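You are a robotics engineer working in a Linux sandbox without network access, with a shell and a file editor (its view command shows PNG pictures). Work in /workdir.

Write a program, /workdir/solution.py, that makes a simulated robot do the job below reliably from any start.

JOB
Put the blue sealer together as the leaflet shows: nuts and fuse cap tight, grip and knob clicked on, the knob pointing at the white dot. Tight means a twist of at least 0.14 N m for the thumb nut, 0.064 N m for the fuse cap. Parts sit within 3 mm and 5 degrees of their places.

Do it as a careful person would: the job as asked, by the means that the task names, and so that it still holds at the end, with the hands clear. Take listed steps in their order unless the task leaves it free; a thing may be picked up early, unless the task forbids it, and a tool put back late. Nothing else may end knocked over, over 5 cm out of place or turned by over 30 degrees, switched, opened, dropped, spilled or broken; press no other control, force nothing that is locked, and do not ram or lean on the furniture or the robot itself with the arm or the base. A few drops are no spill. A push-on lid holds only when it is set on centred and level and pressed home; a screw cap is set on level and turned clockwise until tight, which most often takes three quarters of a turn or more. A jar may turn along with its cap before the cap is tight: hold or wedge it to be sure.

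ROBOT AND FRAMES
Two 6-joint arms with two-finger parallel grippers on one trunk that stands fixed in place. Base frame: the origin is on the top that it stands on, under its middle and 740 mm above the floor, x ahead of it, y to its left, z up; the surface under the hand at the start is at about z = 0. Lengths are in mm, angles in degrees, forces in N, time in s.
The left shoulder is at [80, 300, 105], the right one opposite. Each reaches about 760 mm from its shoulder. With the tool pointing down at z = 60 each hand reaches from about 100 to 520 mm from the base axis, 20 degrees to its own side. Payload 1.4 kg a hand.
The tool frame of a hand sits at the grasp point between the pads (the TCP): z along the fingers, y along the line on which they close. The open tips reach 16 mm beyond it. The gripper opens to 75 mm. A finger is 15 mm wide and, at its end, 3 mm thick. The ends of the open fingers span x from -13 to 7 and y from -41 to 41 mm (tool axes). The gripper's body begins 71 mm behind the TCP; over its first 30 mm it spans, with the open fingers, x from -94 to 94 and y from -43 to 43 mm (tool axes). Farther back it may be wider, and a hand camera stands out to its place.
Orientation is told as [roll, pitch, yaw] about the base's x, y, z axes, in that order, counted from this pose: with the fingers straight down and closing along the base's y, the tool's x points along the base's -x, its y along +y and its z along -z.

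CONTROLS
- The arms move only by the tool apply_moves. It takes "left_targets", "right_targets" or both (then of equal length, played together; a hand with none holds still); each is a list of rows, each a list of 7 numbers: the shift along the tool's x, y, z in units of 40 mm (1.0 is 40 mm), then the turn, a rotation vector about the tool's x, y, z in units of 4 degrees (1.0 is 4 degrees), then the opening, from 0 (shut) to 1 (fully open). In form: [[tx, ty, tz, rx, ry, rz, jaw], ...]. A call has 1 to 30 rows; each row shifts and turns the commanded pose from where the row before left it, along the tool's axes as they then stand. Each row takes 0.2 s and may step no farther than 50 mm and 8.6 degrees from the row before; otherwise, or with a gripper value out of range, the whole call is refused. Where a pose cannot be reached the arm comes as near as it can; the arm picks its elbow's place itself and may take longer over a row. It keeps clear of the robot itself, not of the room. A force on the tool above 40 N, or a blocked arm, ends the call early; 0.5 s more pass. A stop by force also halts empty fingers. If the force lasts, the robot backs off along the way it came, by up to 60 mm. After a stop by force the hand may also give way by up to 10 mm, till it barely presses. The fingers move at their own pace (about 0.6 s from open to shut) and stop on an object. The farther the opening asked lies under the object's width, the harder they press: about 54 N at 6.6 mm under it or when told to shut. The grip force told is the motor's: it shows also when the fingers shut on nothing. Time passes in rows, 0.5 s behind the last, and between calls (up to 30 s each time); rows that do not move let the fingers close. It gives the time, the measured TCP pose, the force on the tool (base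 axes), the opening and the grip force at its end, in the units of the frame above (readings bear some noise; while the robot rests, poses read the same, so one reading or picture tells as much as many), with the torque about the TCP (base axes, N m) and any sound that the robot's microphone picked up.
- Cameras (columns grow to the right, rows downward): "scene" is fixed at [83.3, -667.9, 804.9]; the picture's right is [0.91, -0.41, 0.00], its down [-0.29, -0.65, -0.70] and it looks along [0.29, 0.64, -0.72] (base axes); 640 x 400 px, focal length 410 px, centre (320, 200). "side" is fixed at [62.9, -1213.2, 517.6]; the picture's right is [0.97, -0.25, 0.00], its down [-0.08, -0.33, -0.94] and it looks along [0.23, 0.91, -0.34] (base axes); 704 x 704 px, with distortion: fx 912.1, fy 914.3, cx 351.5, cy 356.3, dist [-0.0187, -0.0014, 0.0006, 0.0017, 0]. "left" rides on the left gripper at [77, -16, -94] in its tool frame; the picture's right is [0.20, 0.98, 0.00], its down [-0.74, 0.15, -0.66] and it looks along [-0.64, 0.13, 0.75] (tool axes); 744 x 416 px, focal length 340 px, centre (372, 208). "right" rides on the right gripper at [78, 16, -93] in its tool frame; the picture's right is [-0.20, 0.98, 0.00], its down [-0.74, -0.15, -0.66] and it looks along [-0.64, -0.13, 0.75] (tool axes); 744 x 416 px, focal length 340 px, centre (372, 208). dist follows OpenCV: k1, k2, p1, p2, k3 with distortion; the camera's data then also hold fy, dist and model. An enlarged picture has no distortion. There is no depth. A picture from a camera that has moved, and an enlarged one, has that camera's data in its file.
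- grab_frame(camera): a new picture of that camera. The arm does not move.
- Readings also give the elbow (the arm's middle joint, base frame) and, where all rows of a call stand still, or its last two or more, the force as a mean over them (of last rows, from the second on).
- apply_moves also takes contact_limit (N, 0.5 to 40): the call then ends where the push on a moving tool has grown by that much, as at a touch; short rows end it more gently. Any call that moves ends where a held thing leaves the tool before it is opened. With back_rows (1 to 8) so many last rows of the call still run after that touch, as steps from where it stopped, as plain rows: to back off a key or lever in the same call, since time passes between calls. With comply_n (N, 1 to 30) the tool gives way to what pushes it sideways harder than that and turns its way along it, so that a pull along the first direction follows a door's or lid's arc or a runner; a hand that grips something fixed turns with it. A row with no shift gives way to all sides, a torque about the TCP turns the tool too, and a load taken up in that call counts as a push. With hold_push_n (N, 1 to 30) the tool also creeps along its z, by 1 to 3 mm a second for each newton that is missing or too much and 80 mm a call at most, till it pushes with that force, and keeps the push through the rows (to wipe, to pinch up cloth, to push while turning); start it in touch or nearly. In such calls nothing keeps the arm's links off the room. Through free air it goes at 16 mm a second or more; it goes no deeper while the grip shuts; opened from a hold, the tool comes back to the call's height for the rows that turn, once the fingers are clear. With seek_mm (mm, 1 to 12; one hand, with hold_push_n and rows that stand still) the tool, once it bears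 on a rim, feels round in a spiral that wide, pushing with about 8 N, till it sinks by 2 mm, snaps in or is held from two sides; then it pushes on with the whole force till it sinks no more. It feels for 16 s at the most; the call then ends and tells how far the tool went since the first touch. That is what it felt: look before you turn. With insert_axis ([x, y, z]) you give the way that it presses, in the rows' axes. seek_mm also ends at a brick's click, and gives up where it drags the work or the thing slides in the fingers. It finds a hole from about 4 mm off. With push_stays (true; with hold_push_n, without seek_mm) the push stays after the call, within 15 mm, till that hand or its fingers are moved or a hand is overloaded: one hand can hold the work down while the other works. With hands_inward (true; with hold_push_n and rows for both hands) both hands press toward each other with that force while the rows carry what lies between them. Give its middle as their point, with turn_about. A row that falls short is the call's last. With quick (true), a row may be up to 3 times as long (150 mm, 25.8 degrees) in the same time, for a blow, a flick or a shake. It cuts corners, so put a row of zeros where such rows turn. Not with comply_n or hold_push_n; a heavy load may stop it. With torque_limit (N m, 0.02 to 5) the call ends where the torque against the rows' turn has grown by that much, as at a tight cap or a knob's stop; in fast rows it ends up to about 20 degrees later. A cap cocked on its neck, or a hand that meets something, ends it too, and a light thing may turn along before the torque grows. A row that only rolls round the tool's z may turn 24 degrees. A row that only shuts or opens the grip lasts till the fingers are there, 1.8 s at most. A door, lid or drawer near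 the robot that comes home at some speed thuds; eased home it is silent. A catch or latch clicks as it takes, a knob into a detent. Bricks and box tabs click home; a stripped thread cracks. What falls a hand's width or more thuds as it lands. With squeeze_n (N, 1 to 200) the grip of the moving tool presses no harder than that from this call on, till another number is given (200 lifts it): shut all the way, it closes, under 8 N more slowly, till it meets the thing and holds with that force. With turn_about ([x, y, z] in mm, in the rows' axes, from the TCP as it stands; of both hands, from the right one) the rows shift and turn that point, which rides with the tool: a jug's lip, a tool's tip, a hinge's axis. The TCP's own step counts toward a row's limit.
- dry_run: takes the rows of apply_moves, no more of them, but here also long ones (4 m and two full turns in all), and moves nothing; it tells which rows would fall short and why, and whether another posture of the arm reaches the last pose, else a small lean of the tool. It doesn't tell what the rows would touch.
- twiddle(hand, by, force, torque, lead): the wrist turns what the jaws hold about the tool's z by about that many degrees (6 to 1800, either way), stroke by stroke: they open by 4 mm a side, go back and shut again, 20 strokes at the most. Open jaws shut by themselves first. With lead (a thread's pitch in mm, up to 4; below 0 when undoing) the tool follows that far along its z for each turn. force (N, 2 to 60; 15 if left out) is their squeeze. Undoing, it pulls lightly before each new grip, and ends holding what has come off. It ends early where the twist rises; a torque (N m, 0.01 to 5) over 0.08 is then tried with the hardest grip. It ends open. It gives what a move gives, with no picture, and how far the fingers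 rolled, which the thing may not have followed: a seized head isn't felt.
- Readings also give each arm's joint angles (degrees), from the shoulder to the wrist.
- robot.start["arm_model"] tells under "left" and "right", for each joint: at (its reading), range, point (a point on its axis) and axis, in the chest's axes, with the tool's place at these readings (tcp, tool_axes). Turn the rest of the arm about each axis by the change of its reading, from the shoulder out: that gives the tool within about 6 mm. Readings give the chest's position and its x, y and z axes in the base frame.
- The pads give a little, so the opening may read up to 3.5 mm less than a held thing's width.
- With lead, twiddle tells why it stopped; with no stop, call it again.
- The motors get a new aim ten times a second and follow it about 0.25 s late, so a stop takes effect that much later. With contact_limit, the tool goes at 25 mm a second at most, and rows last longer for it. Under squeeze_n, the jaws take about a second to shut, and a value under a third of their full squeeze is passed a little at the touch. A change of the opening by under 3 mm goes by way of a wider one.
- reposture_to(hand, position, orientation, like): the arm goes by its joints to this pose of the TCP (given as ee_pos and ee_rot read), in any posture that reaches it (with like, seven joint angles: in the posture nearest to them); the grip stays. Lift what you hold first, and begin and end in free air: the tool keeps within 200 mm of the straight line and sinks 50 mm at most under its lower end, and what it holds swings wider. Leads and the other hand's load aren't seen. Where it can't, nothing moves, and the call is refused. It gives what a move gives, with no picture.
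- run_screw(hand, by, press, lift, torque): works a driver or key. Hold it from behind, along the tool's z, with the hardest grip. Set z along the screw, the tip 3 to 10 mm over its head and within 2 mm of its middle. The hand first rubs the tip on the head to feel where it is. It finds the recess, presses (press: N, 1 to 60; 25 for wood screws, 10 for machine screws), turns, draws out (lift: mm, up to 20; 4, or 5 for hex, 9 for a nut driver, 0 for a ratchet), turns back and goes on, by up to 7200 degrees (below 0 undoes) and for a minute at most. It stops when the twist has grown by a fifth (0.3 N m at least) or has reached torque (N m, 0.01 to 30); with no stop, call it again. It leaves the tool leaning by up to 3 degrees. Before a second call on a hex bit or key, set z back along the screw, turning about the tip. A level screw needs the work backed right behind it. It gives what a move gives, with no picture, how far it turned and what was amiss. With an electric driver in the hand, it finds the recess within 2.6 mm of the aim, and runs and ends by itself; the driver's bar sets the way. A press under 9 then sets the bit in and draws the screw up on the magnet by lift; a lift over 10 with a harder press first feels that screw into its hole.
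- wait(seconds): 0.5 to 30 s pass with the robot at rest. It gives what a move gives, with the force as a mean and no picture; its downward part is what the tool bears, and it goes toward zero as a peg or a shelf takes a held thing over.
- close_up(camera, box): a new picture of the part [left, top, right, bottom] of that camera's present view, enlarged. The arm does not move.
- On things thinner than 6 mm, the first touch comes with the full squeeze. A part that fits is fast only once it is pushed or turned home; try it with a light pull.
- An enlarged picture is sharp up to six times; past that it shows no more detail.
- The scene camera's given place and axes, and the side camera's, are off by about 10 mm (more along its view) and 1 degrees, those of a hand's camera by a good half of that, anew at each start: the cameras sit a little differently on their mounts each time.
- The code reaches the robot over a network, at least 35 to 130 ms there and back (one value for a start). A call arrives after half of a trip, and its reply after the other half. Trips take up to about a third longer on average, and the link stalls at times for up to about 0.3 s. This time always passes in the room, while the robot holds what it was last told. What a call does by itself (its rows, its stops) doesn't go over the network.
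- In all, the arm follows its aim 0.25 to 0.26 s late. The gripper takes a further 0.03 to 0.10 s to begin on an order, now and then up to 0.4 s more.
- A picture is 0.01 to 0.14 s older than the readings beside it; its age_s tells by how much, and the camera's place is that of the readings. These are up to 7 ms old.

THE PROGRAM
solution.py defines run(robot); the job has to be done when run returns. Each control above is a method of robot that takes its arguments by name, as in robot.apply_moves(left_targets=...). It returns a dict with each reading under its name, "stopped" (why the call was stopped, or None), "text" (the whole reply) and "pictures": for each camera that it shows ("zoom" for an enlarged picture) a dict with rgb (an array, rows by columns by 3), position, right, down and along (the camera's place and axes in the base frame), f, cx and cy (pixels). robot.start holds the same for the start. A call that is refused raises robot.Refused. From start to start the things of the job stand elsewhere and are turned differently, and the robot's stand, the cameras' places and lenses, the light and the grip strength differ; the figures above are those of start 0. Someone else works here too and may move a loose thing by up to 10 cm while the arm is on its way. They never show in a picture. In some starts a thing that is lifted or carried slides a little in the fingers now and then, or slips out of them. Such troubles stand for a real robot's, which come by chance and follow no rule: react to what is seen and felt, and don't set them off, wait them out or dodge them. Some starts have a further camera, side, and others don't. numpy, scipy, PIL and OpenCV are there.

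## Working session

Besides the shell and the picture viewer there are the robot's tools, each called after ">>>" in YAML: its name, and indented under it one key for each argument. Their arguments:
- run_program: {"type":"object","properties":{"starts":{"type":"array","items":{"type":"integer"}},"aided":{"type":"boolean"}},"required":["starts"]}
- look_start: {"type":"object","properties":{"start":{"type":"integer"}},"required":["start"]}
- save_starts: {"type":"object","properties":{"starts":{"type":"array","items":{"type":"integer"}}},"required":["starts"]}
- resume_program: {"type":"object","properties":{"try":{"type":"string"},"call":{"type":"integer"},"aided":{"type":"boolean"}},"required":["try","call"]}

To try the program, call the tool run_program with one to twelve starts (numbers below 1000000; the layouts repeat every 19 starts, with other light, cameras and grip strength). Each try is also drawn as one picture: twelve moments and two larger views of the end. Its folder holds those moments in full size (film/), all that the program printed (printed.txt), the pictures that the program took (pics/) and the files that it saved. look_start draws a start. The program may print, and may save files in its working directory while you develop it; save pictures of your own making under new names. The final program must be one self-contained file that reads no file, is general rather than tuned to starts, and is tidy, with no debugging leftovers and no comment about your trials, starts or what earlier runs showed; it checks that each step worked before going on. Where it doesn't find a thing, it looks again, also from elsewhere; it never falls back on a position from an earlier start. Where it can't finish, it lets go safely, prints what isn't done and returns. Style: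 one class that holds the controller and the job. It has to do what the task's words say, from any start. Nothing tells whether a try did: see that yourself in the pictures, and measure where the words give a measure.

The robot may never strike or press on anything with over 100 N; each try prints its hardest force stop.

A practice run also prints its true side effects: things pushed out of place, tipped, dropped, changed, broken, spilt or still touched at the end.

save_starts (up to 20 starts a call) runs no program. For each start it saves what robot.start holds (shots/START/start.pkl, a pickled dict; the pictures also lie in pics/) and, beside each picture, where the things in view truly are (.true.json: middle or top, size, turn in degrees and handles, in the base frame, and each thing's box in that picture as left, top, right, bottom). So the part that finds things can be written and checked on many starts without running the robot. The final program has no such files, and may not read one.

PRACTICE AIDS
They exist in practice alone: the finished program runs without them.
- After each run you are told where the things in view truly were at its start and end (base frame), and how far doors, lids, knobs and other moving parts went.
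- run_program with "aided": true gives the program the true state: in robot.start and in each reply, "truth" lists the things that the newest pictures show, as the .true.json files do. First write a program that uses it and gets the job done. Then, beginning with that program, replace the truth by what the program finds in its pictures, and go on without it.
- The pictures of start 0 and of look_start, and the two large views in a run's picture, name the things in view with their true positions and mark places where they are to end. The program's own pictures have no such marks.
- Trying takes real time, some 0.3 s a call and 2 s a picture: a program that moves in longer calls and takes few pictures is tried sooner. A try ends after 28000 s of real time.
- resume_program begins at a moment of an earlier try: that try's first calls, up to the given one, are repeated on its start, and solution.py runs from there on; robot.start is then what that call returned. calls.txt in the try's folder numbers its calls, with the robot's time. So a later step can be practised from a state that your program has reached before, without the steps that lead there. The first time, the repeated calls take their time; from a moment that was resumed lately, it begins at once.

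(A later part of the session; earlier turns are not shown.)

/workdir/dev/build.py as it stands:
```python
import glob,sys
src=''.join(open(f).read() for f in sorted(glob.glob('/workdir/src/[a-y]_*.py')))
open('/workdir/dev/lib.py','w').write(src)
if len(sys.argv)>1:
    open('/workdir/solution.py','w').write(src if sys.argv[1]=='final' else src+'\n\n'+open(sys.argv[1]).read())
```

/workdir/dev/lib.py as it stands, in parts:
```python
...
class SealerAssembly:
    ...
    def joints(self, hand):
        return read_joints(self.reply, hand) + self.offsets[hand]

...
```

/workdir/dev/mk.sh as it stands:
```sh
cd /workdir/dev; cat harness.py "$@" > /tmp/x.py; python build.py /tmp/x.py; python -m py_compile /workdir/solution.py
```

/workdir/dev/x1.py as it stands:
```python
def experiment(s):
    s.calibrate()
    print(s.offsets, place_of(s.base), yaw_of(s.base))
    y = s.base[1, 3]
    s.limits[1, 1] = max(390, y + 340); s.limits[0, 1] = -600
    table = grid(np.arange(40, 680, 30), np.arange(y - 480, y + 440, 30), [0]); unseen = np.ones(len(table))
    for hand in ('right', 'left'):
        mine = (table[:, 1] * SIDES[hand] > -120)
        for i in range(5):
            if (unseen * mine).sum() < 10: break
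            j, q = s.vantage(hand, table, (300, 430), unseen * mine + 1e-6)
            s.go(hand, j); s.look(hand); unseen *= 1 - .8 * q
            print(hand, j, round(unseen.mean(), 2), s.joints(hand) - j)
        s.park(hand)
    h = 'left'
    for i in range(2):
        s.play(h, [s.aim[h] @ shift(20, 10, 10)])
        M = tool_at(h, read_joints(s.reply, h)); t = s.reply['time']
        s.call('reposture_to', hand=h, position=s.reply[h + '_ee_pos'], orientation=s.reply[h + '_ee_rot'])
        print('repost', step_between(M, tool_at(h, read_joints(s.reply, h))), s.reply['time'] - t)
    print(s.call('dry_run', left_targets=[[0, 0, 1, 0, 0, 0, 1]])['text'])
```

>>> run_program:
  starts: [0,3]

```text
start 0: the program ran to its end; ended at 104 s after 57 calls; force stops 0; side effects: none; picture: runs/009_start0/film.png
truly, at the start (base frame, mm): sealer base middle [333.0, 37.0, 45.0], turned -91.0 degrees; insulating bar middle [208.0, 308.0, 7.0], turned -57.0 degrees; heating element middle [378.0, 318.0, 18.0], turned -91.0 degrees; strip cover middle [542.0, 327.0, 8.0], turned -136.0 degrees; clamp strip middle [582.0, -291.0, 4.0], turned -111.0 degrees; clamp strip middle [474.0, -270.0, 4.0], turned 87.0 degrees; fuse middle [314.0, 379.0, 24.0], turned 89.0 degrees; pressure arm middle [117.0, 42.0, 23.0], turned -91.0 degrees; hinge pin middle [204.0, 144.0, 7.0], turned 135.0 degrees; thumb nut middle [259.0, -174.0, 9.0], turned -91.0 degrees; thumb nut middle [176.0, -105.0, 9.0], turned 105.0 degrees; thumb nut middle [450.0, -107.0, 9.0], turned 159.0 degrees; thumb nut middle [422.0, -195.0, 9.0], turned -112.0 degrees; fuse cap middle [232.0, -365.0, 11.0], turned -101.0 degrees; timer knob middle [421.0, -273.0, 9.0], turned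 -80.0 degrees; palm grip middle [245.0, -238.0, 13.0], turned 89.0 degrees
truly, at the end (base frame, mm): sealer base middle [333.0, 37.0, 45.0], turned -91.0 degrees; insulating bar middle [208.0, 308.0, 7.0], turned -57.0 degrees; heating element middle [378.0, 318.0, 18.0], turned -91.0 degrees; strip cover middle [542.0, 327.0, 8.0], turned -136.0 degrees; clamp strip middle [582.0, -291.0, 4.0], turned -111.0 degrees; clamp strip middle [474.0, -270.0, 4.0], turned 87.0 degrees; fuse middle [314.0, 379.0, 24.0], turned 89.0 degrees; pressure arm middle [117.0, 42.0, 23.0], turned -91.0 degrees; hinge pin middle [204.0, 144.0, 7.0], turned 135.0 degrees; thumb nut middle [259.0, -174.0, 9.0], turned -91.0 degrees; thumb nut middle [176.0, -105.0, 9.0], turned 105.0 degrees; thumb nut middle [450.0, -107.0, 9.0], turned 159.0 degrees; thumb nut middle [422.0, -195.0, 9.0], turned -112.0 degrees; fuse cap middle [232.0, -365.0, 11.0], turned -101.0 degrees; timer knob middle [421.0, -273.0, 9.0], turned -80.0 degrees; palm grip middle [245.0, -238.0, 13.0], turned 89.0 degrees
{'left': array([ 0.6,  0.2,  0.4,  3.1, -0.2, -0.6]), 'right': array([ 0.9, -0.2,  0.7,  0.7, -0.5,  3.2])} [349.7  58.3  50. ] -90.58907602840505
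right [ -7.2   5.1  -0.4 -10.3  39.1 -39. ] 0.83 [ 0.6 -1.   1.  -0.  -0.8  0.3]
right [  63.   -46.4   13.3  -10.6   -1.2 -103.2] 0.69 [-0.5 -0.1 -0.5  0.4  0.6  0.6]
right [ -0.    1.7  -3.6 -10.8   2.6 -95.1] 0.62 [ 0.1 -1.5  1.9 -0.7 -0.2 -0.2]
right [ 29.   -3.1   5.9 -24.2  33.7 -85.4] 0.52 [-0.6 -0.1  0.2  0.7 -0.6  0.2]
right [ 20.6   7.1  -7.8 -43.8  32.8 -93.1] 0.46 [ 0.3 -1.   1.8 -0.3  0.2  0.4]
left [  5.2 -38.2  22.6 -10.8 -13.1  56.7] 0.34 [-0.1 -0.  -0.8  0.1  0.4 -0.4]
left [  4.7  17.5 -19.8 -10.9 -23.2 105.7] 0.27 [ 0.1 -0.3  0.1 -0.3  0.5 -0.4]
left [  4.2  12.9 -15.4 -30.5 -16.8  30.5] 0.25 [ 0.2  1.  -0.4  0.3 -0.3  0.6]
left [ -7.9  -8.1  20.1 -40.8  34.4 105.5] 0.23 [ 0.5  0.5 -0.2  0.1 -0.6 -0.8]
left [-60.1   6.2  -0.7 -11.2 -22.4  89.2] 0.2 [ 0.  -0.6  0.7 -0.5  0.9  0.6]
repost [ 0.1  0.2  0.  -0.1  0.1 -0.1] 0.9000000000000057
repost [ 0.2 -0.1 -0.3  0.  -0.1  0. ] 0.9000000000000057
every row is in reach
real 120 {'apply_moves': 75, 'grab_frame': 25, 'close_up': 2, 'reposture_to': 1, 'dry_run': 0} calls 57 from 18:50:23

start 3: the program ran to its end; ended at 112 s after 58 calls; force stops 0; side effects: none; picture: runs/009_start3/film.png
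truly, at the start (base frame, mm): sealer base middle [412.0, 316.0, 45.0], turned -88.0 degrees; insulating bar middle [118.0, 454.0, 7.0], turned -104.0 degrees; heating element middle [308.0, 614.0, 18.0], turned -89.0 degrees; strip cover middle [446.0, 581.0, 8.0], turned 91.0 degrees; clamp strip middle [555.0, 6.0, 4.0], turned 175.0 degrees; clamp strip middle [458.0, 24.0, 4.0], turned -85.0 degrees; fuse middle [241.0, 673.0, 24.0], turned 91.0 degrees; pressure arm middle [265.0, 296.0, 23.0], turned -95.0 degrees; hinge pin middle [533.0, 644.0, 7.0], turned -10.0 degrees; thumb nut middle [124.0, 197.0, 9.0], turned -95.0 degrees; thumb nut middle [388.0, 20.0, 9.0], turned 76.0 degrees; thumb nut middle [302.0, 121.0, 9.0], turned 101.0 degrees; thumb nut middle [294.0, 33.0, 9.0], turned 70.0 degrees; fuse cap middle [187.0, 14.0, 11.0], turned -59.0 degrees; timer knob middle [333.0, -18.0, 9.0], turned 7.0 degrees; palm grip middle [98.0, 102.0, 13.0], turned -27.0 degrees
truly, at the end (base frame, mm): sealer base middle [412.0, 316.0, 45.0], turned -88.0 degrees; insulating bar middle [118.0, 454.0, 7.0], turned -104.0 degrees; heating element middle [308.0, 614.0, 18.0], turned -89.0 degrees; strip cover middle [446.0, 581.0, 8.0], turned 91.0 degrees; clamp strip middle [555.0, 6.0, 4.0], turned 175.0 degrees; clamp strip middle [458.0, 24.0, 4.0], turned -85.0 degrees; fuse middle [241.0, 673.0, 24.0], turned 91.0 degrees; pressure arm middle [265.0, 296.0, 23.0], turned -95.0 degrees; hinge pin middle [533.0, 644.0, 7.0], turned -10.0 degrees; thumb nut middle [124.0, 197.0, 9.0], turned -95.0 degrees; thumb nut middle [388.0, 20.0, 9.0], turned 76.0 degrees; thumb nut middle [302.0, 121.0, 9.0], turned 101.0 degrees; thumb nut middle [294.0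, 33.0, 9.0], turned 70.0 degrees; fuse cap middle [187.0, 14.0, 11.0], turned -59.0 degrees; timer knob middle [333.0, -18.0, 9.0], turned 7.0 degrees; palm grip middle [98.0, 102.0, 13.0], turned -27.0 degrees
{'left': array([ 0.1, -0.9,  1. ,  0.7, -0. , -1.9]), 'right': array([-0.1,  3.4, -3.8,  4.9, -2.6,  5.3])} [431.  338.7  50. ] -88.38907188628455
right [  8.7  12.9  -4.4 -12.8  36.9 -72.7] 0.86 [-0.1 -0.7  0.6 -0.2 -0.8  0.5]
right [ 26.9  -6.9   3.1 -11.1  39.6 -81.9] 0.73 [-0.1  0.7 -0.7 -0.2 -0.7 -0. ]
right [ -1.8  -4.2   7.8 -29.4  43.1 -69.3] 0.69 [-0.1  0.  -1.3  1.6 -0.4  0.4]
right [ 28.5 -15.5  17.6 -43.2  21.2 -95.5] 0.66 [-0.4  0.3 -0.9  1.   0.7  0.2]
right [ 58.8 -11.6   1.1 -11.6 -11.4  43.4] 0.64 [-0.3 -0.1  0.5 -0.6  0.5 -0.3]
left [ 38.4  20.2 -22.  -12.6  -8.8  92. ] 0.47 [-0.4 -0.7  1.1 -0.1  0.6 -0.2]
left [ 23.9  17.1 -16.4 -21.5 -19.9  96.5] 0.37 [ 0.2  0.6 -0.   0.3  1.  -0.1]
left [ 62.5 -21.7  19.1 -15.3 -18.1 103.6] 0.26 [-0.3  1.  -1.1 -0.3 -0.4 -0.5]
left [ 79.7 -25.9  13.7 -18.6 -10.5 102.7] 0.21 [-0.4  0.6  0.1  0.7 -0.4  0.3]
left [ 28.9  -0.7  -1.5 -29.3 -31.6  83. ] 0.17 [ 0.1 -0.8  1.   0.3  0.8  0.6]
repost [ 0.1  0.2 -0.1 -0.1 -0.  -0.1] 0.8000000000000114
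repost [ 0.6  0.3  0.3 -0.1  0.1 -0.1] 0.7999999999999972
every row is in reach
real 131 {'apply_moves': 83, 'grab_frame': 24, 'close_up': 2, 'reposture_to': 2, 'dry_run': 0} calls 58 from 18:50:23
```

```bash
cd /workdir/dev; python - <<'EOF'
s=open('x1.py').read()
s=s[:s.index("    h = 'left'")].replace("            print(hand, j, round(unseen.mean(), 2), s.joints(hand) - j)\n","")
open('x1.py','w').write(s)
EOF
sh mk.sh x1.py
```

```text
(no output)
```

>>> run_program:
  starts: [1,2,4,6,7,9,11,12,13,14,16,18]

```text
start 1: the program ran to its end; ended at 94 s after 53 calls; force stops 0; side effects: none; picture: runs/010_start1/film.png
truly, at the start (base frame, mm): sealer base middle [393.0, 136.0, 45.0], turned -92.0 degrees; insulating bar middle [271.0, 129.0, 7.0], turned 80.0 degrees; heating element middle [348.0, 419.0, 18.0], turned -86.0 degrees; strip cover middle [548.0, 400.0, 8.0], turned 13.0 degrees; clamp strip middle [130.0, -61.0, 4.0], turned -142.0 degrees; clamp strip middle [596.0, -160.0, 4.0], turned 144.0 degrees; fuse middle [279.0, 474.0, 24.0], turned 94.0 degrees; pressure arm middle [217.0, 239.0, 23.0], turned -89.0 degrees; hinge pin middle [126.0, 190.0, 7.0], turned 146.0 degrees; thumb nut middle [188.0, 52.0, 9.0], turned -95.0 degrees; thumb nut middle [325.0, -57.0, 9.0], turned -74.0 degrees; thumb nut middle [282.0, -23.0, 9.0], turned -2.0 degrees; thumb nut middle [282.0, -128.0, 9.0], turned 146.0 degrees; fuse cap middle [230.0, -84.0, 11.0], turned -79.0 degrees; timer knob middle [393.0, -100.0, 9.0], turned -116.0 degrees; palm grip middle [172.0, -175.0, 13.0], turned 179.0 degrees
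truly, at the end (base frame, mm): sealer base middle [393.0, 136.0, 45.0], turned -92.0 degrees; insulating bar middle [271.0, 129.0, 7.0], turned 80.0 degrees; heating element middle [348.0, 419.0, 18.0], turned -86.0 degrees; strip cover middle [548.0, 400.0, 8.0], turned 13.0 degrees; clamp strip middle [130.0, -61.0, 4.0], turned -142.0 degrees; clamp strip middle [596.0, -160.0, 4.0], turned 144.0 degrees; fuse middle [279.0, 474.0, 24.0], turned 94.0 degrees; pressure arm middle [217.0, 239.0, 23.0], turned -89.0 degrees; hinge pin middle [126.0, 190.0, 7.0], turned 146.0 degrees; thumb nut middle [188.0, 52.0, 9.0], turned -95.0 degrees; thumb nut middle [325.0, -57.0, 9.0], turned -74.0 degrees; thumb nut middle [282.0, -23.0, 9.0], turned -2.0 degrees; thumb nut middle [282.0, -128.0, 9.0], turned 146.0 degrees; fuse cap middle [230.0, -84.0, 11.0], turned -79.0 degrees; timer knob middle [393.0, -100.0, 9.0], turned -116.0 degrees; palm grip middle [172.0, -175.0, 13.0], turned 179.0 degrees
{'left': array([-1.5, -0.1, -0.3, -1.8, -0.4, -0.2]), 'right': array([-2.4,  0.7, -0.1,  2.7,  1.1,  4.4])} [422.7 143.9  50. ] -93.50700976695458
real 144 {'apply_moves': 85, 'grab_frame': 36, 'close_up': 2} calls 53 from 18:53:26

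start 2: the program ran to its end; ended at 113 s after 54 calls; force stops 0; side effects: none; picture: runs/010_start2/film.png
truly, at the start (base frame, mm): sealer base middle [370.0, 42.0, 45.0], turned -97.0 degrees; insulating bar middle [119.0, 36.0, 7.0], turned 68.0 degrees; heating element middle [396.0, 312.0, 18.0], turned -94.0 degrees; strip cover middle [559.0, 311.0, 8.0], turned -13.0 degrees; clamp strip middle [407.0, -263.0, 4.0], turned -91.0 degrees; clamp strip middle [522.0, -276.0, 4.0], turned -21.0 degrees; fuse middle [336.0, 377.0, 24.0], turned 86.0 degrees; pressure arm middle [236.0, 53.0, 23.0], turned -91.0 degrees; hinge pin middle [534.0, 222.0, 8.0], turned -98.0 degrees; thumb nut middle [160.0, -88.0, 9.0], turned 57.0 degrees; thumb nut middle [311.0, -198.0, 9.0], turned -15.0 degrees; thumb nut middle [420.0, -151.0, 9.0], turned -134.0 degrees; thumb nut middle [244.0, -132.0, 9.0], turned 107.0 degrees; fuse cap middle [309.0, -264.0, 11.0], turned 58.0 degrees; timer knob middle [325.0, -317.0, 9.0], turned 101.0 degrees; palm grip middle [252.0, -275.0, 13.0], turned 87.0 degrees
truly, at the end (base frame, mm): sealer base middle [370.0, 42.0, 45.0], turned -97.0 degrees; insulating bar middle [119.0, 36.0, 7.0], turned 68.0 degrees; heating element middle [396.0, 312.0, 18.0], turned -94.0 degrees; strip cover middle [559.0, 311.0, 8.0], turned -13.0 degrees; clamp strip middle [407.0, -263.0, 4.0], turned -91.0 degrees; clamp strip middle [522.0, -276.0, 4.0], turned -21.0 degrees; fuse middle [336.0, 377.0, 24.0], turned 86.0 degrees; pressure arm middle [236.0, 53.0, 23.0], turned -91.0 degrees; thumb nut middle [311.0, -198.0, 9.0], turned -15.0 degrees; thumb nut middle [420.0, -151.0, 9.0], turned -134.0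 degrees; thumb nut middle [244.0, -132.0, 9.0], turned 107.0 degrees; fuse cap middle [309.0, -264.0, 11.0], turned 58.0 degrees; timer knob middle [325.0, -317.0, 9.0], turned 101.0 degrees; palm grip middle [252.0, -275.0, 13.0], turned 87.0 degrees; cream divider middle [273.0, -467.0, 20.0], turned -90.0 degrees; parts board middle [361.0, 315.0, 12.0], turned -94.0 degrees
{'left': array([-0.2, -0.2,  0.3,  2.1,  0.8, -3.4]), 'right': array([ 0.8,  1.4, -1.1,  2.6, -1.5,  1.9])} [389.6  61.1  50. ] -97.58928146908542
real 173 {'apply_moves': 100, 'grab_frame': 41, 'close_up': 2} calls 54 from 18:53:44

start 4: the program ran to its end; ended at 96 s after 52 calls; force stops 0; side effects: none; picture: runs/010_start4/film.png
truly, at the start (base frame, mm): sealer base middle [381.0, 38.0, 45.0], turned -83.0 degrees; insulating bar middle [136.0, 138.0, 7.0], turned -108.0 degrees; heating element middle [391.0, 318.0, 18.0], turned -91.0 degrees; strip cover middle [509.0, 348.0, 8.0], turned -95.0 degrees; clamp strip middle [451.0, -338.0, 4.0], turned -86.0 degrees; clamp strip middle [598.0, -246.0, 4.0], turned 22.0 degrees; fuse middle [327.0, 379.0, 24.0], turned 89.0 degrees; pressure arm middle [227.0, 24.0, 23.0], turned -90.0 degrees; hinge pin middle [105.0, 123.0, 7.0], turned -17.0 degrees; thumb nut middle [110.0, -59.0, 9.0], turned -91.0 degrees; thumb nut middle [206.0, -153.0, 9.0], turned 109.0 degrees; thumb nut middle [409.0, -194.0, 9.0], turned 139.0 degrees; thumb nut middle [489.0, -242.0, 9.0], turned 179.0 degrees; fuse cap middle [247.0, -172.0, 11.0], turned -93.0 degrees; timer knob middle [305.0, -321.0, 9.0], turned 37.0 degrees; palm grip middle [214.0, -302.0, 13.0], turned -87.0 degrees
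truly, at the end (base frame, mm): sealer base middle [381.0, 38.0, 45.0], turned -83.0 degrees; insulating bar middle [136.0, 138.0, 7.0], turned -108.0 degrees; heating element middle [391.0, 318.0, 18.0], turned -91.0 degrees; strip cover middle [509.0, 348.0, 8.0], turned -95.0 degrees; clamp strip middle [451.0, -338.0, 4.0], turned -86.0 degrees; clamp strip middle [598.0, -246.0, 4.0], turned 22.0 degrees; fuse middle [327.0, 379.0, 24.0], turned 89.0 degrees; pressure arm middle [227.0, 24.0, 23.0], turned -90.0 degrees; hinge pin middle [105.0, 123.0, 7.0], turned -17.0 degrees; thumb nut middle [110.0, -59.0, 9.0], turned -91.0 degrees; thumb nut middle [206.0, -153.0, 9.0], turned 109.0 degrees; thumb nut middle [409.0, -194.0, 9.0], turned 139.0 degrees; thumb nut middle [489.0, -242.0, 9.0], turned 179.0 degrees; fuse cap middle [247.0, -172.0, 11.0], turned -93.0 degrees; timer knob middle [305.0, -321.0, 9.0], turned 37.0 degrees; palm grip middle [214.0, -302.0, 13.0], turned -87.0 degrees
{'left': array([-1.5,  0.3, -1. , -3.1, -0.2,  1.5]), 'right': array([-1.3,  0.2, -0.2,  0.2, -1.5,  0.1])} [414.8  49.5  50. ] -84.30344370086979
real 144 {'apply_moves': 87, 'grab_frame': 35, 'close_up': 2} calls 52 from 18:54:10

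start 6: the program ran to its end; ended at 96 s after 52 calls; force stops 0; side effects: none; picture: runs/010_start6/film.png
truly, at the start (base frame, mm): sealer base middle [408.0, -2.0, 45.0], turned -88.0 degrees; insulating bar middle [163.0, 260.0, 7.0], turned -56.0 degrees; heating element middle [356.0, 288.0, 18.0], turned -100.0 degrees; strip cover middle [498.0, 325.0, 8.0], turned -16.0 degrees; clamp strip middle [218.0, -341.0, 4.0], turned 178.0 degrees; clamp strip middle [592.0, -256.0, 4.0], turned -54.0 degrees; fuse middle [302.0, 358.0, 24.0], turned 80.0 degrees; pressure arm middle [154.0, 29.0, 23.0], turned -79.0 degrees; hinge pin middle [297.0, 285.0, 15.0], turned 94.0 degrees; thumb nut middle [284.0, -82.0, 9.0], turned -38.0 degrees; thumb nut middle [255.0, -133.0, 9.0], turned -84.0 degrees; thumb nut middle [294.0, -184.0, 9.0], turned 14.0 degrees; thumb nut middle [296.0, -241.0, 9.0], turned -164.0 degrees; fuse cap middle [419.0, -284.0, 11.0], turned 31.0 degrees; timer knob middle [358.0, -253.0, 9.0], turned -10.0 degrees; palm grip middle [83.0, -154.0, 13.0], turned -16.0 degrees
truly, at the end (base frame, mm): sealer base middle [408.0, -2.0, 45.0], turned -88.0 degrees; insulating bar middle [163.0, 260.0, 7.0], turned -56.0 degrees; heating element middle [356.0, 288.0, 18.0], turned -100.0 degrees; strip cover middle [498.0, 325.0, 8.0], turned -16.0 degrees; clamp strip middle [218.0, -341.0, 4.0], turned 178.0 degrees; clamp strip middle [592.0, -256.0, 4.0], turned -54.0 degrees; fuse middle [302.0, 358.0, 24.0], turned 80.0 degrees; pressure arm middle [154.0, 29.0, 23.0], turned -79.0 degrees; hinge pin middle [297.0, 285.0, 15.0], turned 94.0 degrees; thumb nut middle [284.0, -82.0, 9.0], turned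 -38.0 degrees; thumb nut middle [255.0, -133.0, 9.0], turned -84.0 degrees; thumb nut middle [294.0, -184.0, 9.0], turned 14.0 degrees; thumb nut middle [296.0, -241.0, 9.0], turned -164.0 degrees; fuse cap middle [419.0, -284.0, 11.0], turned 31.0 degrees; timer knob middle [358.0, -253.0, 9.0], turned -10.0 degrees; palm grip middle [83.0, -154.0, 13.0], turned -16.0 degrees
{'left': array([-2. ,  0.3, -0.8, -4.8, -0.7, -1. ]), 'right': array([-2.5,  0.5,  0. ,  1.1, -0.9, -3.6])} [443.    3.7  50. ] -90.02418147677739
real 147 {'apply_moves': 89, 'grab_frame': 34, 'close_up': 3} calls 52 from 18:54:11

start 7: the program ran to its end; ended at 102 s after 52 calls; force stops 0; side effects: none; picture: runs/010_start7/film.png
truly, at the start (base frame, mm): sealer base middle [408.0, 25.0, 45.0], turned -84.0 degrees; insulating bar middle [204.0, 266.0, 7.0], turned -64.0 degrees; heating element middle [387.0, 298.0, 18.0], turned -102.0 degrees; strip cover middle [599.0, 333.0, 8.0], turned -70.0 degrees; clamp strip middle [430.0, -216.0, 4.0], turned -98.0 degrees; clamp strip middle [528.0, -298.0, 4.0], turned 113.0 degrees; fuse middle [336.0, 370.0, 24.0], turned 78.0 degrees; pressure arm middle [192.0, 13.0, 23.0], turned 72.0 degrees; hinge pin middle [289.0, 372.0, 7.0], turned -157.0 degrees; thumb nut middle [291.0, -168.0, 9.0], turned 175.0 degrees; thumb nut middle [294.0, -252.0, 9.0], turned 118.0 degrees; thumb nut middle [380.0, -210.0, 9.0], turned -140.0 degrees; thumb nut middle [331.0, -186.0, 9.0], turned 105.0 degrees; fuse cap middle [387.0, -326.0, 11.0], turned -147.0 degrees; timer knob middle [457.0, -342.0, 9.0], turned -115.0 degrees; palm grip middle [187.0, -190.0, 13.0], turned -109.0 degrees
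truly, at the end (base frame, mm): sealer base middle [408.0, 25.0, 45.0], turned -84.0 degrees; insulating bar middle [204.0, 266.0, 7.0], turned -64.0 degrees; heating element middle [387.0, 298.0, 18.0], turned -102.0 degrees; strip cover middle [599.0, 333.0, 8.0], turned -70.0 degrees; clamp strip middle [430.0, -216.0, 4.0], turned -98.0 degrees; clamp strip middle [528.0, -298.0, 4.0], turned 113.0 degrees; fuse middle [336.0, 370.0, 24.0], turned 78.0 degrees; pressure arm middle [192.0, 13.0, 23.0], turned 72.0 degrees; hinge pin middle [289.0, 372.0, 7.0], turned -157.0 degrees; thumb nut middle [291.0, -168.0, 9.0], turned 175.0 degrees; thumb nut middle [294.0, -252.0, 9.0], turned 118.0 degrees; thumb nut middle [380.0, -210.0, 9.0], turned -140.0 degrees; thumb nut middle [331.0, -186.0, 9.0], turned 105.0 degrees; fuse cap middle [387.0, -326.0, 11.0], turned -147.0 degrees; timer knob middle [457.0, -342.0, 9.0], turned -115.0 degrees; palm grip middle [187.0, -190.0, 13.0], turned -109.0 degrees
{'left': array([-0.3, -0. ,  0.1, -1.1, -1.5,  1. ]), 'right': array([-2.3,  0.6,  0.4,  2. ,  2. ,  0.7])} [432.1  39.1  50. ] -84.6932716492928
real 150 {'apply_moves': 92, 'grab_frame': 37, 'close_up': 3} calls 52 from 18:54:11

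start 9: the program ran to its end; ended at 113 s after 56 calls; force stops 0; side effects: none; picture: runs/010_start9/film.png
truly, at the start (base frame, mm): sealer base middle [357.0, 343.0, 45.0], turned -87.0 degrees; insulating bar middle [72.0, 513.0, 7.0], turned 66.0 degrees; heating element middle [334.0, 613.0, 18.0], turned -87.0 degrees; strip cover middle [445.0, 580.0, 8.0], turned -73.0 degrees; clamp strip middle [440.0, 79.0, 4.0], turned -62.0 degrees; clamp strip middle [593.0, 27.0, 4.0], turned -83.0 degrees; fuse middle [265.0, 670.0, 24.0], turned 93.0 degrees; pressure arm middle [189.0, 299.0, 23.0], turned 73.0 degrees; hinge pin middle [484.0, 519.0, 7.0], turned 176.0 degrees; thumb nut middle [278.0, 159.0, 9.0], turned 79.0 degrees; thumb nut middle [312.0, 24.0, 9.0], turned 93.0 degrees; thumb nut middle [319.0, 152.0, 9.0], turned 62.0 degrees; thumb nut middle [360.0, 108.0, 9.0], turned 148.0 degrees; fuse cap middle [130.0, 77.0, 11.0], turned -97.0 degrees; timer knob middle [355.0, 58.0, 9.0], turned 98.0 degrees; palm grip middle [249.0, 78.0, 13.0], turned 95.0 degrees
truly, at the end (base frame, mm): sealer base middle [357.0, 343.0, 45.0], turned -87.0 degrees; insulating bar middle [72.0, 513.0, 7.0], turned 66.0 degrees; heating element middle [334.0, 613.0, 18.0], turned -87.0 degrees; strip cover middle [445.0, 580.0, 8.0], turned -73.0 degrees; clamp strip middle [440.0, 79.0, 4.0], turned -62.0 degrees; clamp strip middle [593.0, 27.0, 4.0], turned -83.0 degrees; fuse middle [265.0, 670.0, 24.0], turned 93.0 degrees; pressure arm middle [189.0, 299.0, 23.0], turned 73.0 degrees; hinge pin middle [484.0, 519.0, 7.0], turned 176.0 degrees; thumb nut middle [278.0, 159.0, 9.0], turned 79.0 degrees; thumb nut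 middle [312.0, 24.0, 9.0], turned 93.0 degrees; thumb nut middle [319.0, 152.0, 9.0], turned 62.0 degrees; thumb nut middle [360.0, 108.0, 9.0], turned 148.0 degrees; fuse cap middle [130.0, 77.0, 11.0], turned -97.0 degrees; timer knob middle [355.0, 58.0, 9.0], turned 98.0 degrees; palm grip middle [249.0, 78.0, 13.0], turned 95.0 degrees
{'left': array([-0.7,  0.1, -0.4, -3.1, -1.7, -0.4]), 'right': array([-1.9,  0.4, -0. ,  1.2,  0.3,  2.7])} [397.5 354.4  50. ] -87.986116938582
real 162 {'apply_moves': 96, 'grab_frame': 41, 'close_up': 2} calls 56 from 18:53:41

start 11: the program ran to its end; ended at 104 s after 52 calls; force stops 0; side effects: none; picture: runs/010_start11/film.png
truly, at the start (base frame, mm): sealer base middle [406.0, 331.0, 45.0], turned -92.0 degrees; insulating bar middle [101.0, 547.0, 7.0], turned -89.0 degrees; heating element middle [331.0, 618.0, 18.0], turned -82.0 degrees; strip cover middle [526.0, 635.0, 8.0], turned -118.0 degrees; clamp strip middle [440.0, 11.0, 4.0], turned 97.0 degrees; clamp strip middle [585.0, 25.0, 4.0], turned -125.0 degrees; fuse middle [258.0, 669.0, 24.0], turned 98.0 degrees; pressure arm middle [199.0, 282.0, 23.0], turned -105.0 degrees; hinge pin middle [77.0, 523.0, 7.0], turned 169.0 degrees; thumb nut middle [288.0, 130.0, 9.0], turned -106.0 degrees; thumb nut middle [189.0, 78.0, 9.0], turned 89.0 degrees; thumb nut middle [442.0, 125.0, 9.0], turned -31.0 degrees; thumb nut middle [351.0, 133.0, 9.0], turned -78.0 degrees; fuse cap middle [268.0, -43.0, 11.0], turned -10.0 degrees; timer knob middle [329.0, 53.0, 9.0], turned -76.0 degrees; palm grip middle [53.0, 159.0, 13.0], turned 162.0 degrees
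truly, at the end (base frame, mm): sealer base middle [406.0, 331.0, 45.0], turned -92.0 degrees; insulating bar middle [101.0, 547.0, 7.0], turned -89.0 degrees; heating element middle [331.0, 618.0, 18.0], turned -82.0 degrees; strip cover middle [526.0, 635.0, 8.0], turned -118.0 degrees; clamp strip middle [440.0, 11.0, 4.0], turned 97.0 degrees; clamp strip middle [585.0, 25.0, 4.0], turned -125.0 degrees; fuse middle [258.0, 669.0, 24.0], turned 98.0 degrees; pressure arm middle [199.0, 282.0, 23.0], turned -105.0 degrees; hinge pin middle [77.0, 523.0, 7.0], turned 169.0 degrees; thumb nut middle [288.0, 130.0, 9.0], turned -106.0 degrees; thumb nut middle [189.0, 78.0, 9.0], turned 89.0 degrees; thumb nut middle [442.0, 125.0, 9.0], turned -31.0 degrees; thumb nut middle [351.0, 133.0, 9.0], turned -78.0 degrees; fuse cap middle [268.0, -43.0, 11.0], turned -10.0 degrees; timer knob middle [329.0, 53.0, 9.0], turned -76.0 degrees; palm grip middle [53.0, 159.0, 13.0], turned 162.0 degrees
{'left': array([ 0.2, -0.6,  1. ,  2.1, -0.6, -0.4]), 'right': array([ 0.4,  0.8,  0.1,  2.5, -1.2,  1.5])} [420.1 351.4  50. ] -90.9402673144839
real 161 {'apply_moves': 92, 'grab_frame': 38, 'close_up': 2} calls 52 from 18:53:44

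start 12: the program ran to its end; ended at 9 s after 10 calls; force stops 0; side effects: none; picture: runs/010_start12/film.png
truly, at the start (base frame, mm): sealer base middle [399.0, 227.0, 45.0], turned -92.0 degrees; insulating bar middle [55.0, 449.0, 7.0], turned -111.0 degrees; heating element middle [362.0, 506.0, 18.0], turned -78.0 degrees; strip cover middle [443.0, 500.0, 8.0], turned -91.0 degrees; clamp strip middle [416.0, -139.0, 4.0], turned -177.0 degrees; clamp strip middle [437.0, -24.0, 4.0], turned 77.0 degrees; fuse middle [286.0, 551.0, 24.0], turned 102.0 degrees; pressure arm middle [152.0, 269.0, 23.0], turned 91.0 degrees; hinge pin middle [190.0, 505.0, 7.0], turned 42.0 degrees; thumb nut middle [253.0, 116.0, 9.0], turned 81.0 degrees; thumb nut middle [201.0, 41.0, 9.0], turned 96.0 degrees; thumb nut middle [372.0, 37.0, 9.0], turned 114.0 degrees; thumb nut middle [277.0, -8.0, 9.0], turned -178.0 degrees; fuse cap middle [240.0, -50.0, 11.0], turned 47.0 degrees; timer knob middle [312.0, -57.0, 9.0], turned -39.0 degrees; palm grip middle [128.0, 20.0, 13.0], turned -77.0 degrees
truly, at the end (base frame, mm): sealer base middle [399.0, 227.0, 45.0], turned -92.0 degrees; insulating bar middle [55.0, 449.0, 7.0], turned -111.0 degrees; heating element middle [362.0, 506.0, 18.0], turned -78.0 degrees; strip cover middle [443.0, 500.0, 8.0], turned -91.0 degrees; clamp strip middle [416.0, -139.0, 4.0], turned -177.0 degrees; clamp strip middle [437.0, -24.0, 4.0], turned 77.0 degrees; fuse middle [286.0, 551.0, 24.0], turned 102.0 degrees; pressure arm middle [152.0, 269.0, 23.0], turned 91.0 degrees; hinge pin middle [190.0, 505.0, 7.0], turned 42.0 degrees; thumb nut middle [253.0, 116.0, 9.0], turned 81.0 degrees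; thumb nut middle [201.0, 41.0, 9.0], turned 96.0 degrees; thumb nut middle [372.0, 37.0, 9.0], turned 114.0 degrees; thumb nut middle [277.0, -8.0, 9.0], turned -178.0 degrees; fuse cap middle [240.0, -50.0, 11.0], turned 47.0 degrees; timer knob middle [312.0, -57.0, 9.0], turned -39.0 degrees; palm grip middle [128.0, 20.0, 13.0], turned -77.0 degrees
Traceback (most recent call last):
  File "solution.py", line 759, in run
    try: experiment(s)
         ~~~~~~~~~~^^^
  File "solution.py", line 764, in experiment
    s.calibrate()
    ~~~~~~~~~~~^^
  File "solution.py", line 723, in calibrate
    joints, _ = self.vantage(hand, top, (180, 400), unlike=tried)
                ~~~~~~~~~~~~^^^^^^^^^^^^^^^^^^^^^^^^^^^^^^^^^^^^^
  File "solution.py", line 640, in vantage
    raise Setback("there is no place to look from")
<run_path>.Setback: there is no place to look from
real 15 {'apply_moves': 7, 'grab_frame': 3, 'close_up': 2} calls 10 from 18:53:26

start 13: the program ran to its end; ended at 111 s after 55 calls; force stops 0; side effects: none; picture: runs/010_start13/film.png
truly, at the start (base frame, mm): sealer base middle [361.0, 134.0, 45.0], turned -90.0 degrees; insulating bar middle [481.0, 240.0, 7.0], turned 94.0 degrees; heating element middle [385.0, 399.0, 18.0], turned -91.0 degrees; strip cover middle [542.0, 403.0, 8.0], turned 165.0 degrees; clamp strip middle [404.0, -100.0, 4.0], turned -87.0 degrees; clamp strip middle [526.0, -221.0, 4.0], turned 145.0 degrees; fuse middle [321.0, 460.0, 24.0], turned 89.0 degrees; pressure arm middle [137.0, 48.0, 23.0], turned 85.0 degrees; hinge pin middle [232.0, 362.0, 7.0], turned 35.0 degrees; thumb nut middle [255.0, 41.0, 9.0], turned -176.0 degrees; thumb nut middle [224.0, -3.0, 9.0], turned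 -140.0 degrees; thumb nut middle [356.0, -46.0, 9.0], turned 90.0 degrees; thumb nut middle [290.0, -97.0, 9.0], turned 62.0 degrees; fuse cap middle [95.0, -155.0, 11.0], turned -24.0 degrees; timer knob middle [473.0, -101.0, 9.0], turned -18.0 degrees; palm grip middle [212.0, -138.0, 13.0], turned -11.0 degrees
truly, at the end (base frame, mm): sealer base middle [361.0, 134.0, 45.0], turned -90.0 degrees; insulating bar middle [481.0, 240.0, 7.0], turned 94.0 degrees; heating element middle [385.0, 399.0, 18.0], turned -91.0 degrees; strip cover middle [542.0, 403.0, 8.0], turned 165.0 degrees; clamp strip middle [404.0, -100.0, 4.0], turned -87.0 degrees; clamp strip middle [526.0, -221.0, 4.0], turned 145.0 degrees; fuse middle [321.0, 460.0, 24.0], turned 89.0 degrees; pressure arm middle [137.0, 48.0, 23.0], turned 85.0 degrees; hinge pin middle [232.0, 362.0, 7.0], turned 35.0 degrees; thumb nut middle [255.0, 41.0, 9.0], turned -176.0 degrees; thumb nut middle [224.0, -3.0, 9.0], turned -140.0 degrees; thumb nut middle [356.0, -46.0, 9.0], turned 90.0 degrees; thumb nut middle [290.0, -97.0, 9.0], turned 62.0 degrees; fuse cap middle [95.0, -155.0, 11.0], turned -24.0 degrees; timer knob middle [473.0, -101.0, 9.0], turned -18.0 degrees; palm grip middle [212.0, -138.0, 13.0], turned -11.0 degrees
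{'left': array([ 4.1,  0.4,  0.3,  2.4, -2. , -0.6]), 'right': array([ 3.7,  0.1, -0. , -5.7, -2.2,  2.9])} [384.2 170.8  50. ] -86.23280010241328
real 166 {'apply_moves': 101, 'grab_frame': 36, 'close_up': 2} calls 55 from 18:54:01

start 14: the program ran to its end; ended at 98 s after 53 calls; force stops 0; side effects: none; picture: runs/010_start14/film.png
truly, at the start (base frame, mm): sealer base middle [341.0, 78.0, 45.0], turned -95.0 degrees; insulating bar middle [207.0, 328.0, 7.0], turned -152.0 degrees; heating element middle [384.0, 367.0, 18.0], turned -87.0 degrees; strip cover middle [467.0, 403.0, 8.0], turned -88.0 degrees; clamp strip middle [437.0, -195.0, 4.0], turned -120.0 degrees; clamp strip middle [554.0, -227.0, 4.0], turned 104.0 degrees; fuse middle [315.0, 423.0, 24.0], turned 93.0 degrees; pressure arm middle [186.0, 100.0, 23.0], turned -76.0 degrees; hinge pin middle [468.0, 156.0, 7.0], turned 180.0 degrees; thumb nut middle [260.0, -104.0, 9.0], turned 20.0 degrees; thumb nut middle [303.0, -155.0, 9.0], turned 56.0 degrees; thumb nut middle [355.0, -117.0, 9.0], turned 123.0 degrees; thumb nut middle [355.0, -256.0, 9.0], turned -114.0 degrees; fuse cap middle [208.0, -258.0, 11.0], turned -40.0 degrees; timer knob middle [425.0, -293.0, 9.0], turned 179.0 degrees; palm grip middle [140.0, -175.0, 13.0], turned 50.0 degrees
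truly, at the end (base frame, mm): sealer base middle [341.0, 78.0, 45.0], turned -95.0 degrees; insulating bar middle [207.0, 328.0, 7.0], turned -152.0 degrees; heating element middle [384.0, 367.0, 18.0], turned -87.0 degrees; strip cover middle [467.0, 403.0, 8.0], turned -88.0 degrees; clamp strip middle [437.0, -195.0, 4.0], turned -120.0 degrees; clamp strip middle [554.0, -227.0, 4.0], turned 104.0 degrees; fuse middle [315.0, 423.0, 24.0], turned 93.0 degrees; pressure arm middle [186.0, 100.0, 23.0], turned -76.0 degrees; hinge pin middle [468.0, 156.0, 7.0], turned 180.0 degrees; thumb nut middle [260.0, -104.0, 9.0], turned 20.0 degrees; thumb nut middle [303.0, -155.0, 9.0], turned 56.0 degrees; thumb nut middle [355.0, -117.0, 9.0], turned 123.0 degrees; thumb nut middle [355.0, -256.0, 9.0], turned -114.0 degrees; fuse cap middle [208.0, -258.0, 11.0], turned -40.0 degrees; timer knob middle [425.0, -293.0, 9.0], turned 179.0 degrees; palm grip middle [140.0, -175.0, 13.0], turned 50.0 degrees
{'left': array([ 2.6, -0.5,  0.7,  0.9, -2.1,  2.4]), 'right': array([ 1.5, -0. ,  0.2, -3. , -0.7, -0.3])} [370.5 102.7  50. ] -93.86450165059371
real 141 {'apply_moves': 87, 'grab_frame': 36, 'close_up': 2} calls 53 from 18:53:39

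start 16: the program ran to its end; ended at 29 s after 18 calls; force stops 0; side effects: none; picture: runs/010_start16/film.png
truly, at the start (base frame, mm): sealer base middle [414.0, 314.0, 45.0], turned -90.0 degrees; insulating bar middle [156.0, 517.0, 7.0], turned -51.0 degrees; heating element middle [363.0, 607.0, 18.0], turned -75.0 degrees; strip cover middle [461.0, 566.0, 8.0], turned -91.0 degrees; clamp strip middle [393.0, 75.0, 4.0], turned 79.0 degrees; clamp strip middle [477.0, 84.0, 4.0], turned -84.0 degrees; pressure arm middle [154.0, 250.0, 23.0], turned -93.0 degrees; hinge pin middle [219.0, 651.0, 7.0], turned 171.0 degrees; thumb nut middle [249.0, 226.0, 9.0], turned 101.0 degrees; thumb nut middle [211.0, 133.0, 9.0], turned 119.0 degrees; thumb nut middle [272.0, 146.0, 9.0], turned 85.0 degrees; thumb nut middle [318.0, 152.0, 9.0], turned -114.0 degrees; fuse cap middle [322.0, 60.0, 11.0], turned -146.0 degrees; timer knob middle [317.0, 5.0, 9.0], turned 42.0 degrees; palm grip middle [223.0, 31.0, 13.0], turned 46.0 degrees; black divider middle [393.0, -167.0, 20.0], turned -90.0 degrees
truly, at the end (base frame, mm): sealer base middle [414.0, 314.0, 45.0], turned -90.0 degrees; insulating bar middle [156.0, 517.0, 7.0], turned -51.0 degrees; heating element middle [363.0, 607.0, 18.0], turned -75.0 degrees; strip cover middle [461.0, 566.0, 8.0], turned -91.0 degrees; clamp strip middle [393.0, 75.0, 4.0], turned 79.0 degrees; clamp strip middle [477.0, 84.0, 4.0], turned -84.0 degrees; pressure arm middle [154.0, 250.0, 23.0], turned -93.0 degrees; hinge pin middle [219.0, 651.0, 7.0], turned 171.0 degrees; thumb nut middle [249.0, 226.0, 9.0], turned 101.0 degrees; thumb nut middle [211.0, 133.0, 9.0], turned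 119.0 degrees; thumb nut middle [272.0, 146.0, 9.0], turned 85.0 degrees; thumb nut middle [318.0, 152.0, 9.0], turned -114.0 degrees; fuse cap middle [322.0, 60.0, 11.0], turned -146.0 degrees; timer knob middle [317.0, 5.0, 9.0], turned 42.0 degrees; palm grip middle [223.0, 31.0, 13.0], turned 46.0 degrees; cream divider middle [273.0, -167.0, 20.0], turned -90.0 degrees
Traceback (most recent call last):
  File "solution.py", line 759, in run
    try: experiment(s)
         ~~~~~~~~~~^^^
  File "solution.py", line 764, in experiment
    s.calibrate()
    ~~~~~~~~~~~^^
  File "solution.py", line 723, in calibrate
    joints, _ = self.vantage(hand, top, (180, 400), unlike=tried)
                ~~~~~~~~~~~~^^^^^^^^^^^^^^^^^^^^^^^^^^^^^^^^^^^^^
  File "solution.py", line 640, in vantage
    raise Setback("there is no place to look from")
<run_path>.Setback: there is no place to look from
real 46 {'apply_moves': 21, 'grab_frame': 10, 'close_up': 1} calls 18 from 18:53:26

start 18: the program ran to its end; ended at 104 s after 52 calls; force stops 0; side effects: none; picture: runs/010_start18/film.png
truly, at the start (base frame, mm): sealer base middle [399.0, 38.0, 45.0], turned -85.0 degrees; insulating bar middle [245.0, 349.0, 7.0], turned -92.0 degrees; heating element middle [380.0, 320.0, 18.0], turned -90.0 degrees; strip cover middle [495.0, 345.0, 8.0], turned -88.0 degrees; clamp strip middle [390.0, -225.0, 4.0], turned -94.0 degrees; clamp strip middle [488.0, -248.0, 4.0], turned -177.0 degrees; pressure arm middle [178.0, 79.0, 23.0], turned -121.0 degrees; hinge pin middle [200.0, 312.0, 7.0], turned 21.0 degrees; thumb nut middle [288.0, -114.0, 9.0], turned 33.0 degrees; thumb nut middle [320.0, -234.0, 9.0], turned 58.0 degrees; thumb nut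 middle [204.0, -89.0, 9.0], turned -18.0 degrees; thumb nut middle [440.0, -159.0, 9.0], turned 166.0 degrees; fuse cap middle [239.0, -283.0, 11.0], turned 172.0 degrees; timer knob middle [450.0, -314.0, 9.0], turned 10.0 degrees; palm grip middle [145.0, -224.0, 13.0], turned 86.0 degrees; parts board middle [345.0, 320.0, 12.0], turned -90.0 degrees
truly, at the end (base frame, mm): sealer base middle [399.0, 38.0, 45.0], turned -85.0 degrees; insulating bar middle [245.0, 349.0, 7.0], turned -92.0 degrees; heating element middle [380.0, 320.0, 18.0], turned -90.0 degrees; strip cover middle [495.0, 345.0, 8.0], turned -88.0 degrees; clamp strip middle [390.0, -225.0, 4.0], turned -94.0 degrees; clamp strip middle [488.0, -248.0, 4.0], turned -177.0 degrees; pressure arm middle [178.0, 79.0, 23.0], turned -121.0 degrees; hinge pin middle [200.0, 312.0, 7.0], turned 21.0 degrees; thumb nut middle [288.0, -114.0, 9.0], turned 33.0 degrees; thumb nut middle [320.0, -234.0, 9.0], turned 58.0 degrees; thumb nut middle [204.0, -89.0, 9.0], turned -18.0 degrees; thumb nut middle [440.0, -159.0, 9.0], turned 166.0 degrees; fuse cap middle [239.0, -283.0, 11.0], turned 172.0 degrees; timer knob middle [450.0, -314.0, 9.0], turned 10.0 degrees; palm grip middle [145.0, -224.0, 13.0], turned 86.0 degrees; parts board middle [345.0, 320.0, 12.0], turned -90.0 degrees
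{'left': array([-0.2, -0.2,  0.2, -0.2,  1. , -3.8]), 'right': array([ 0.7,  1. , -0.4,  0.5, -1.7, -0.4])} [422.1  63.2  50. ] -85.511015583306
real 150 {'apply_moves': 94, 'grab_frame': 37, 'close_up': 2} calls 52 from 18:53:26
```

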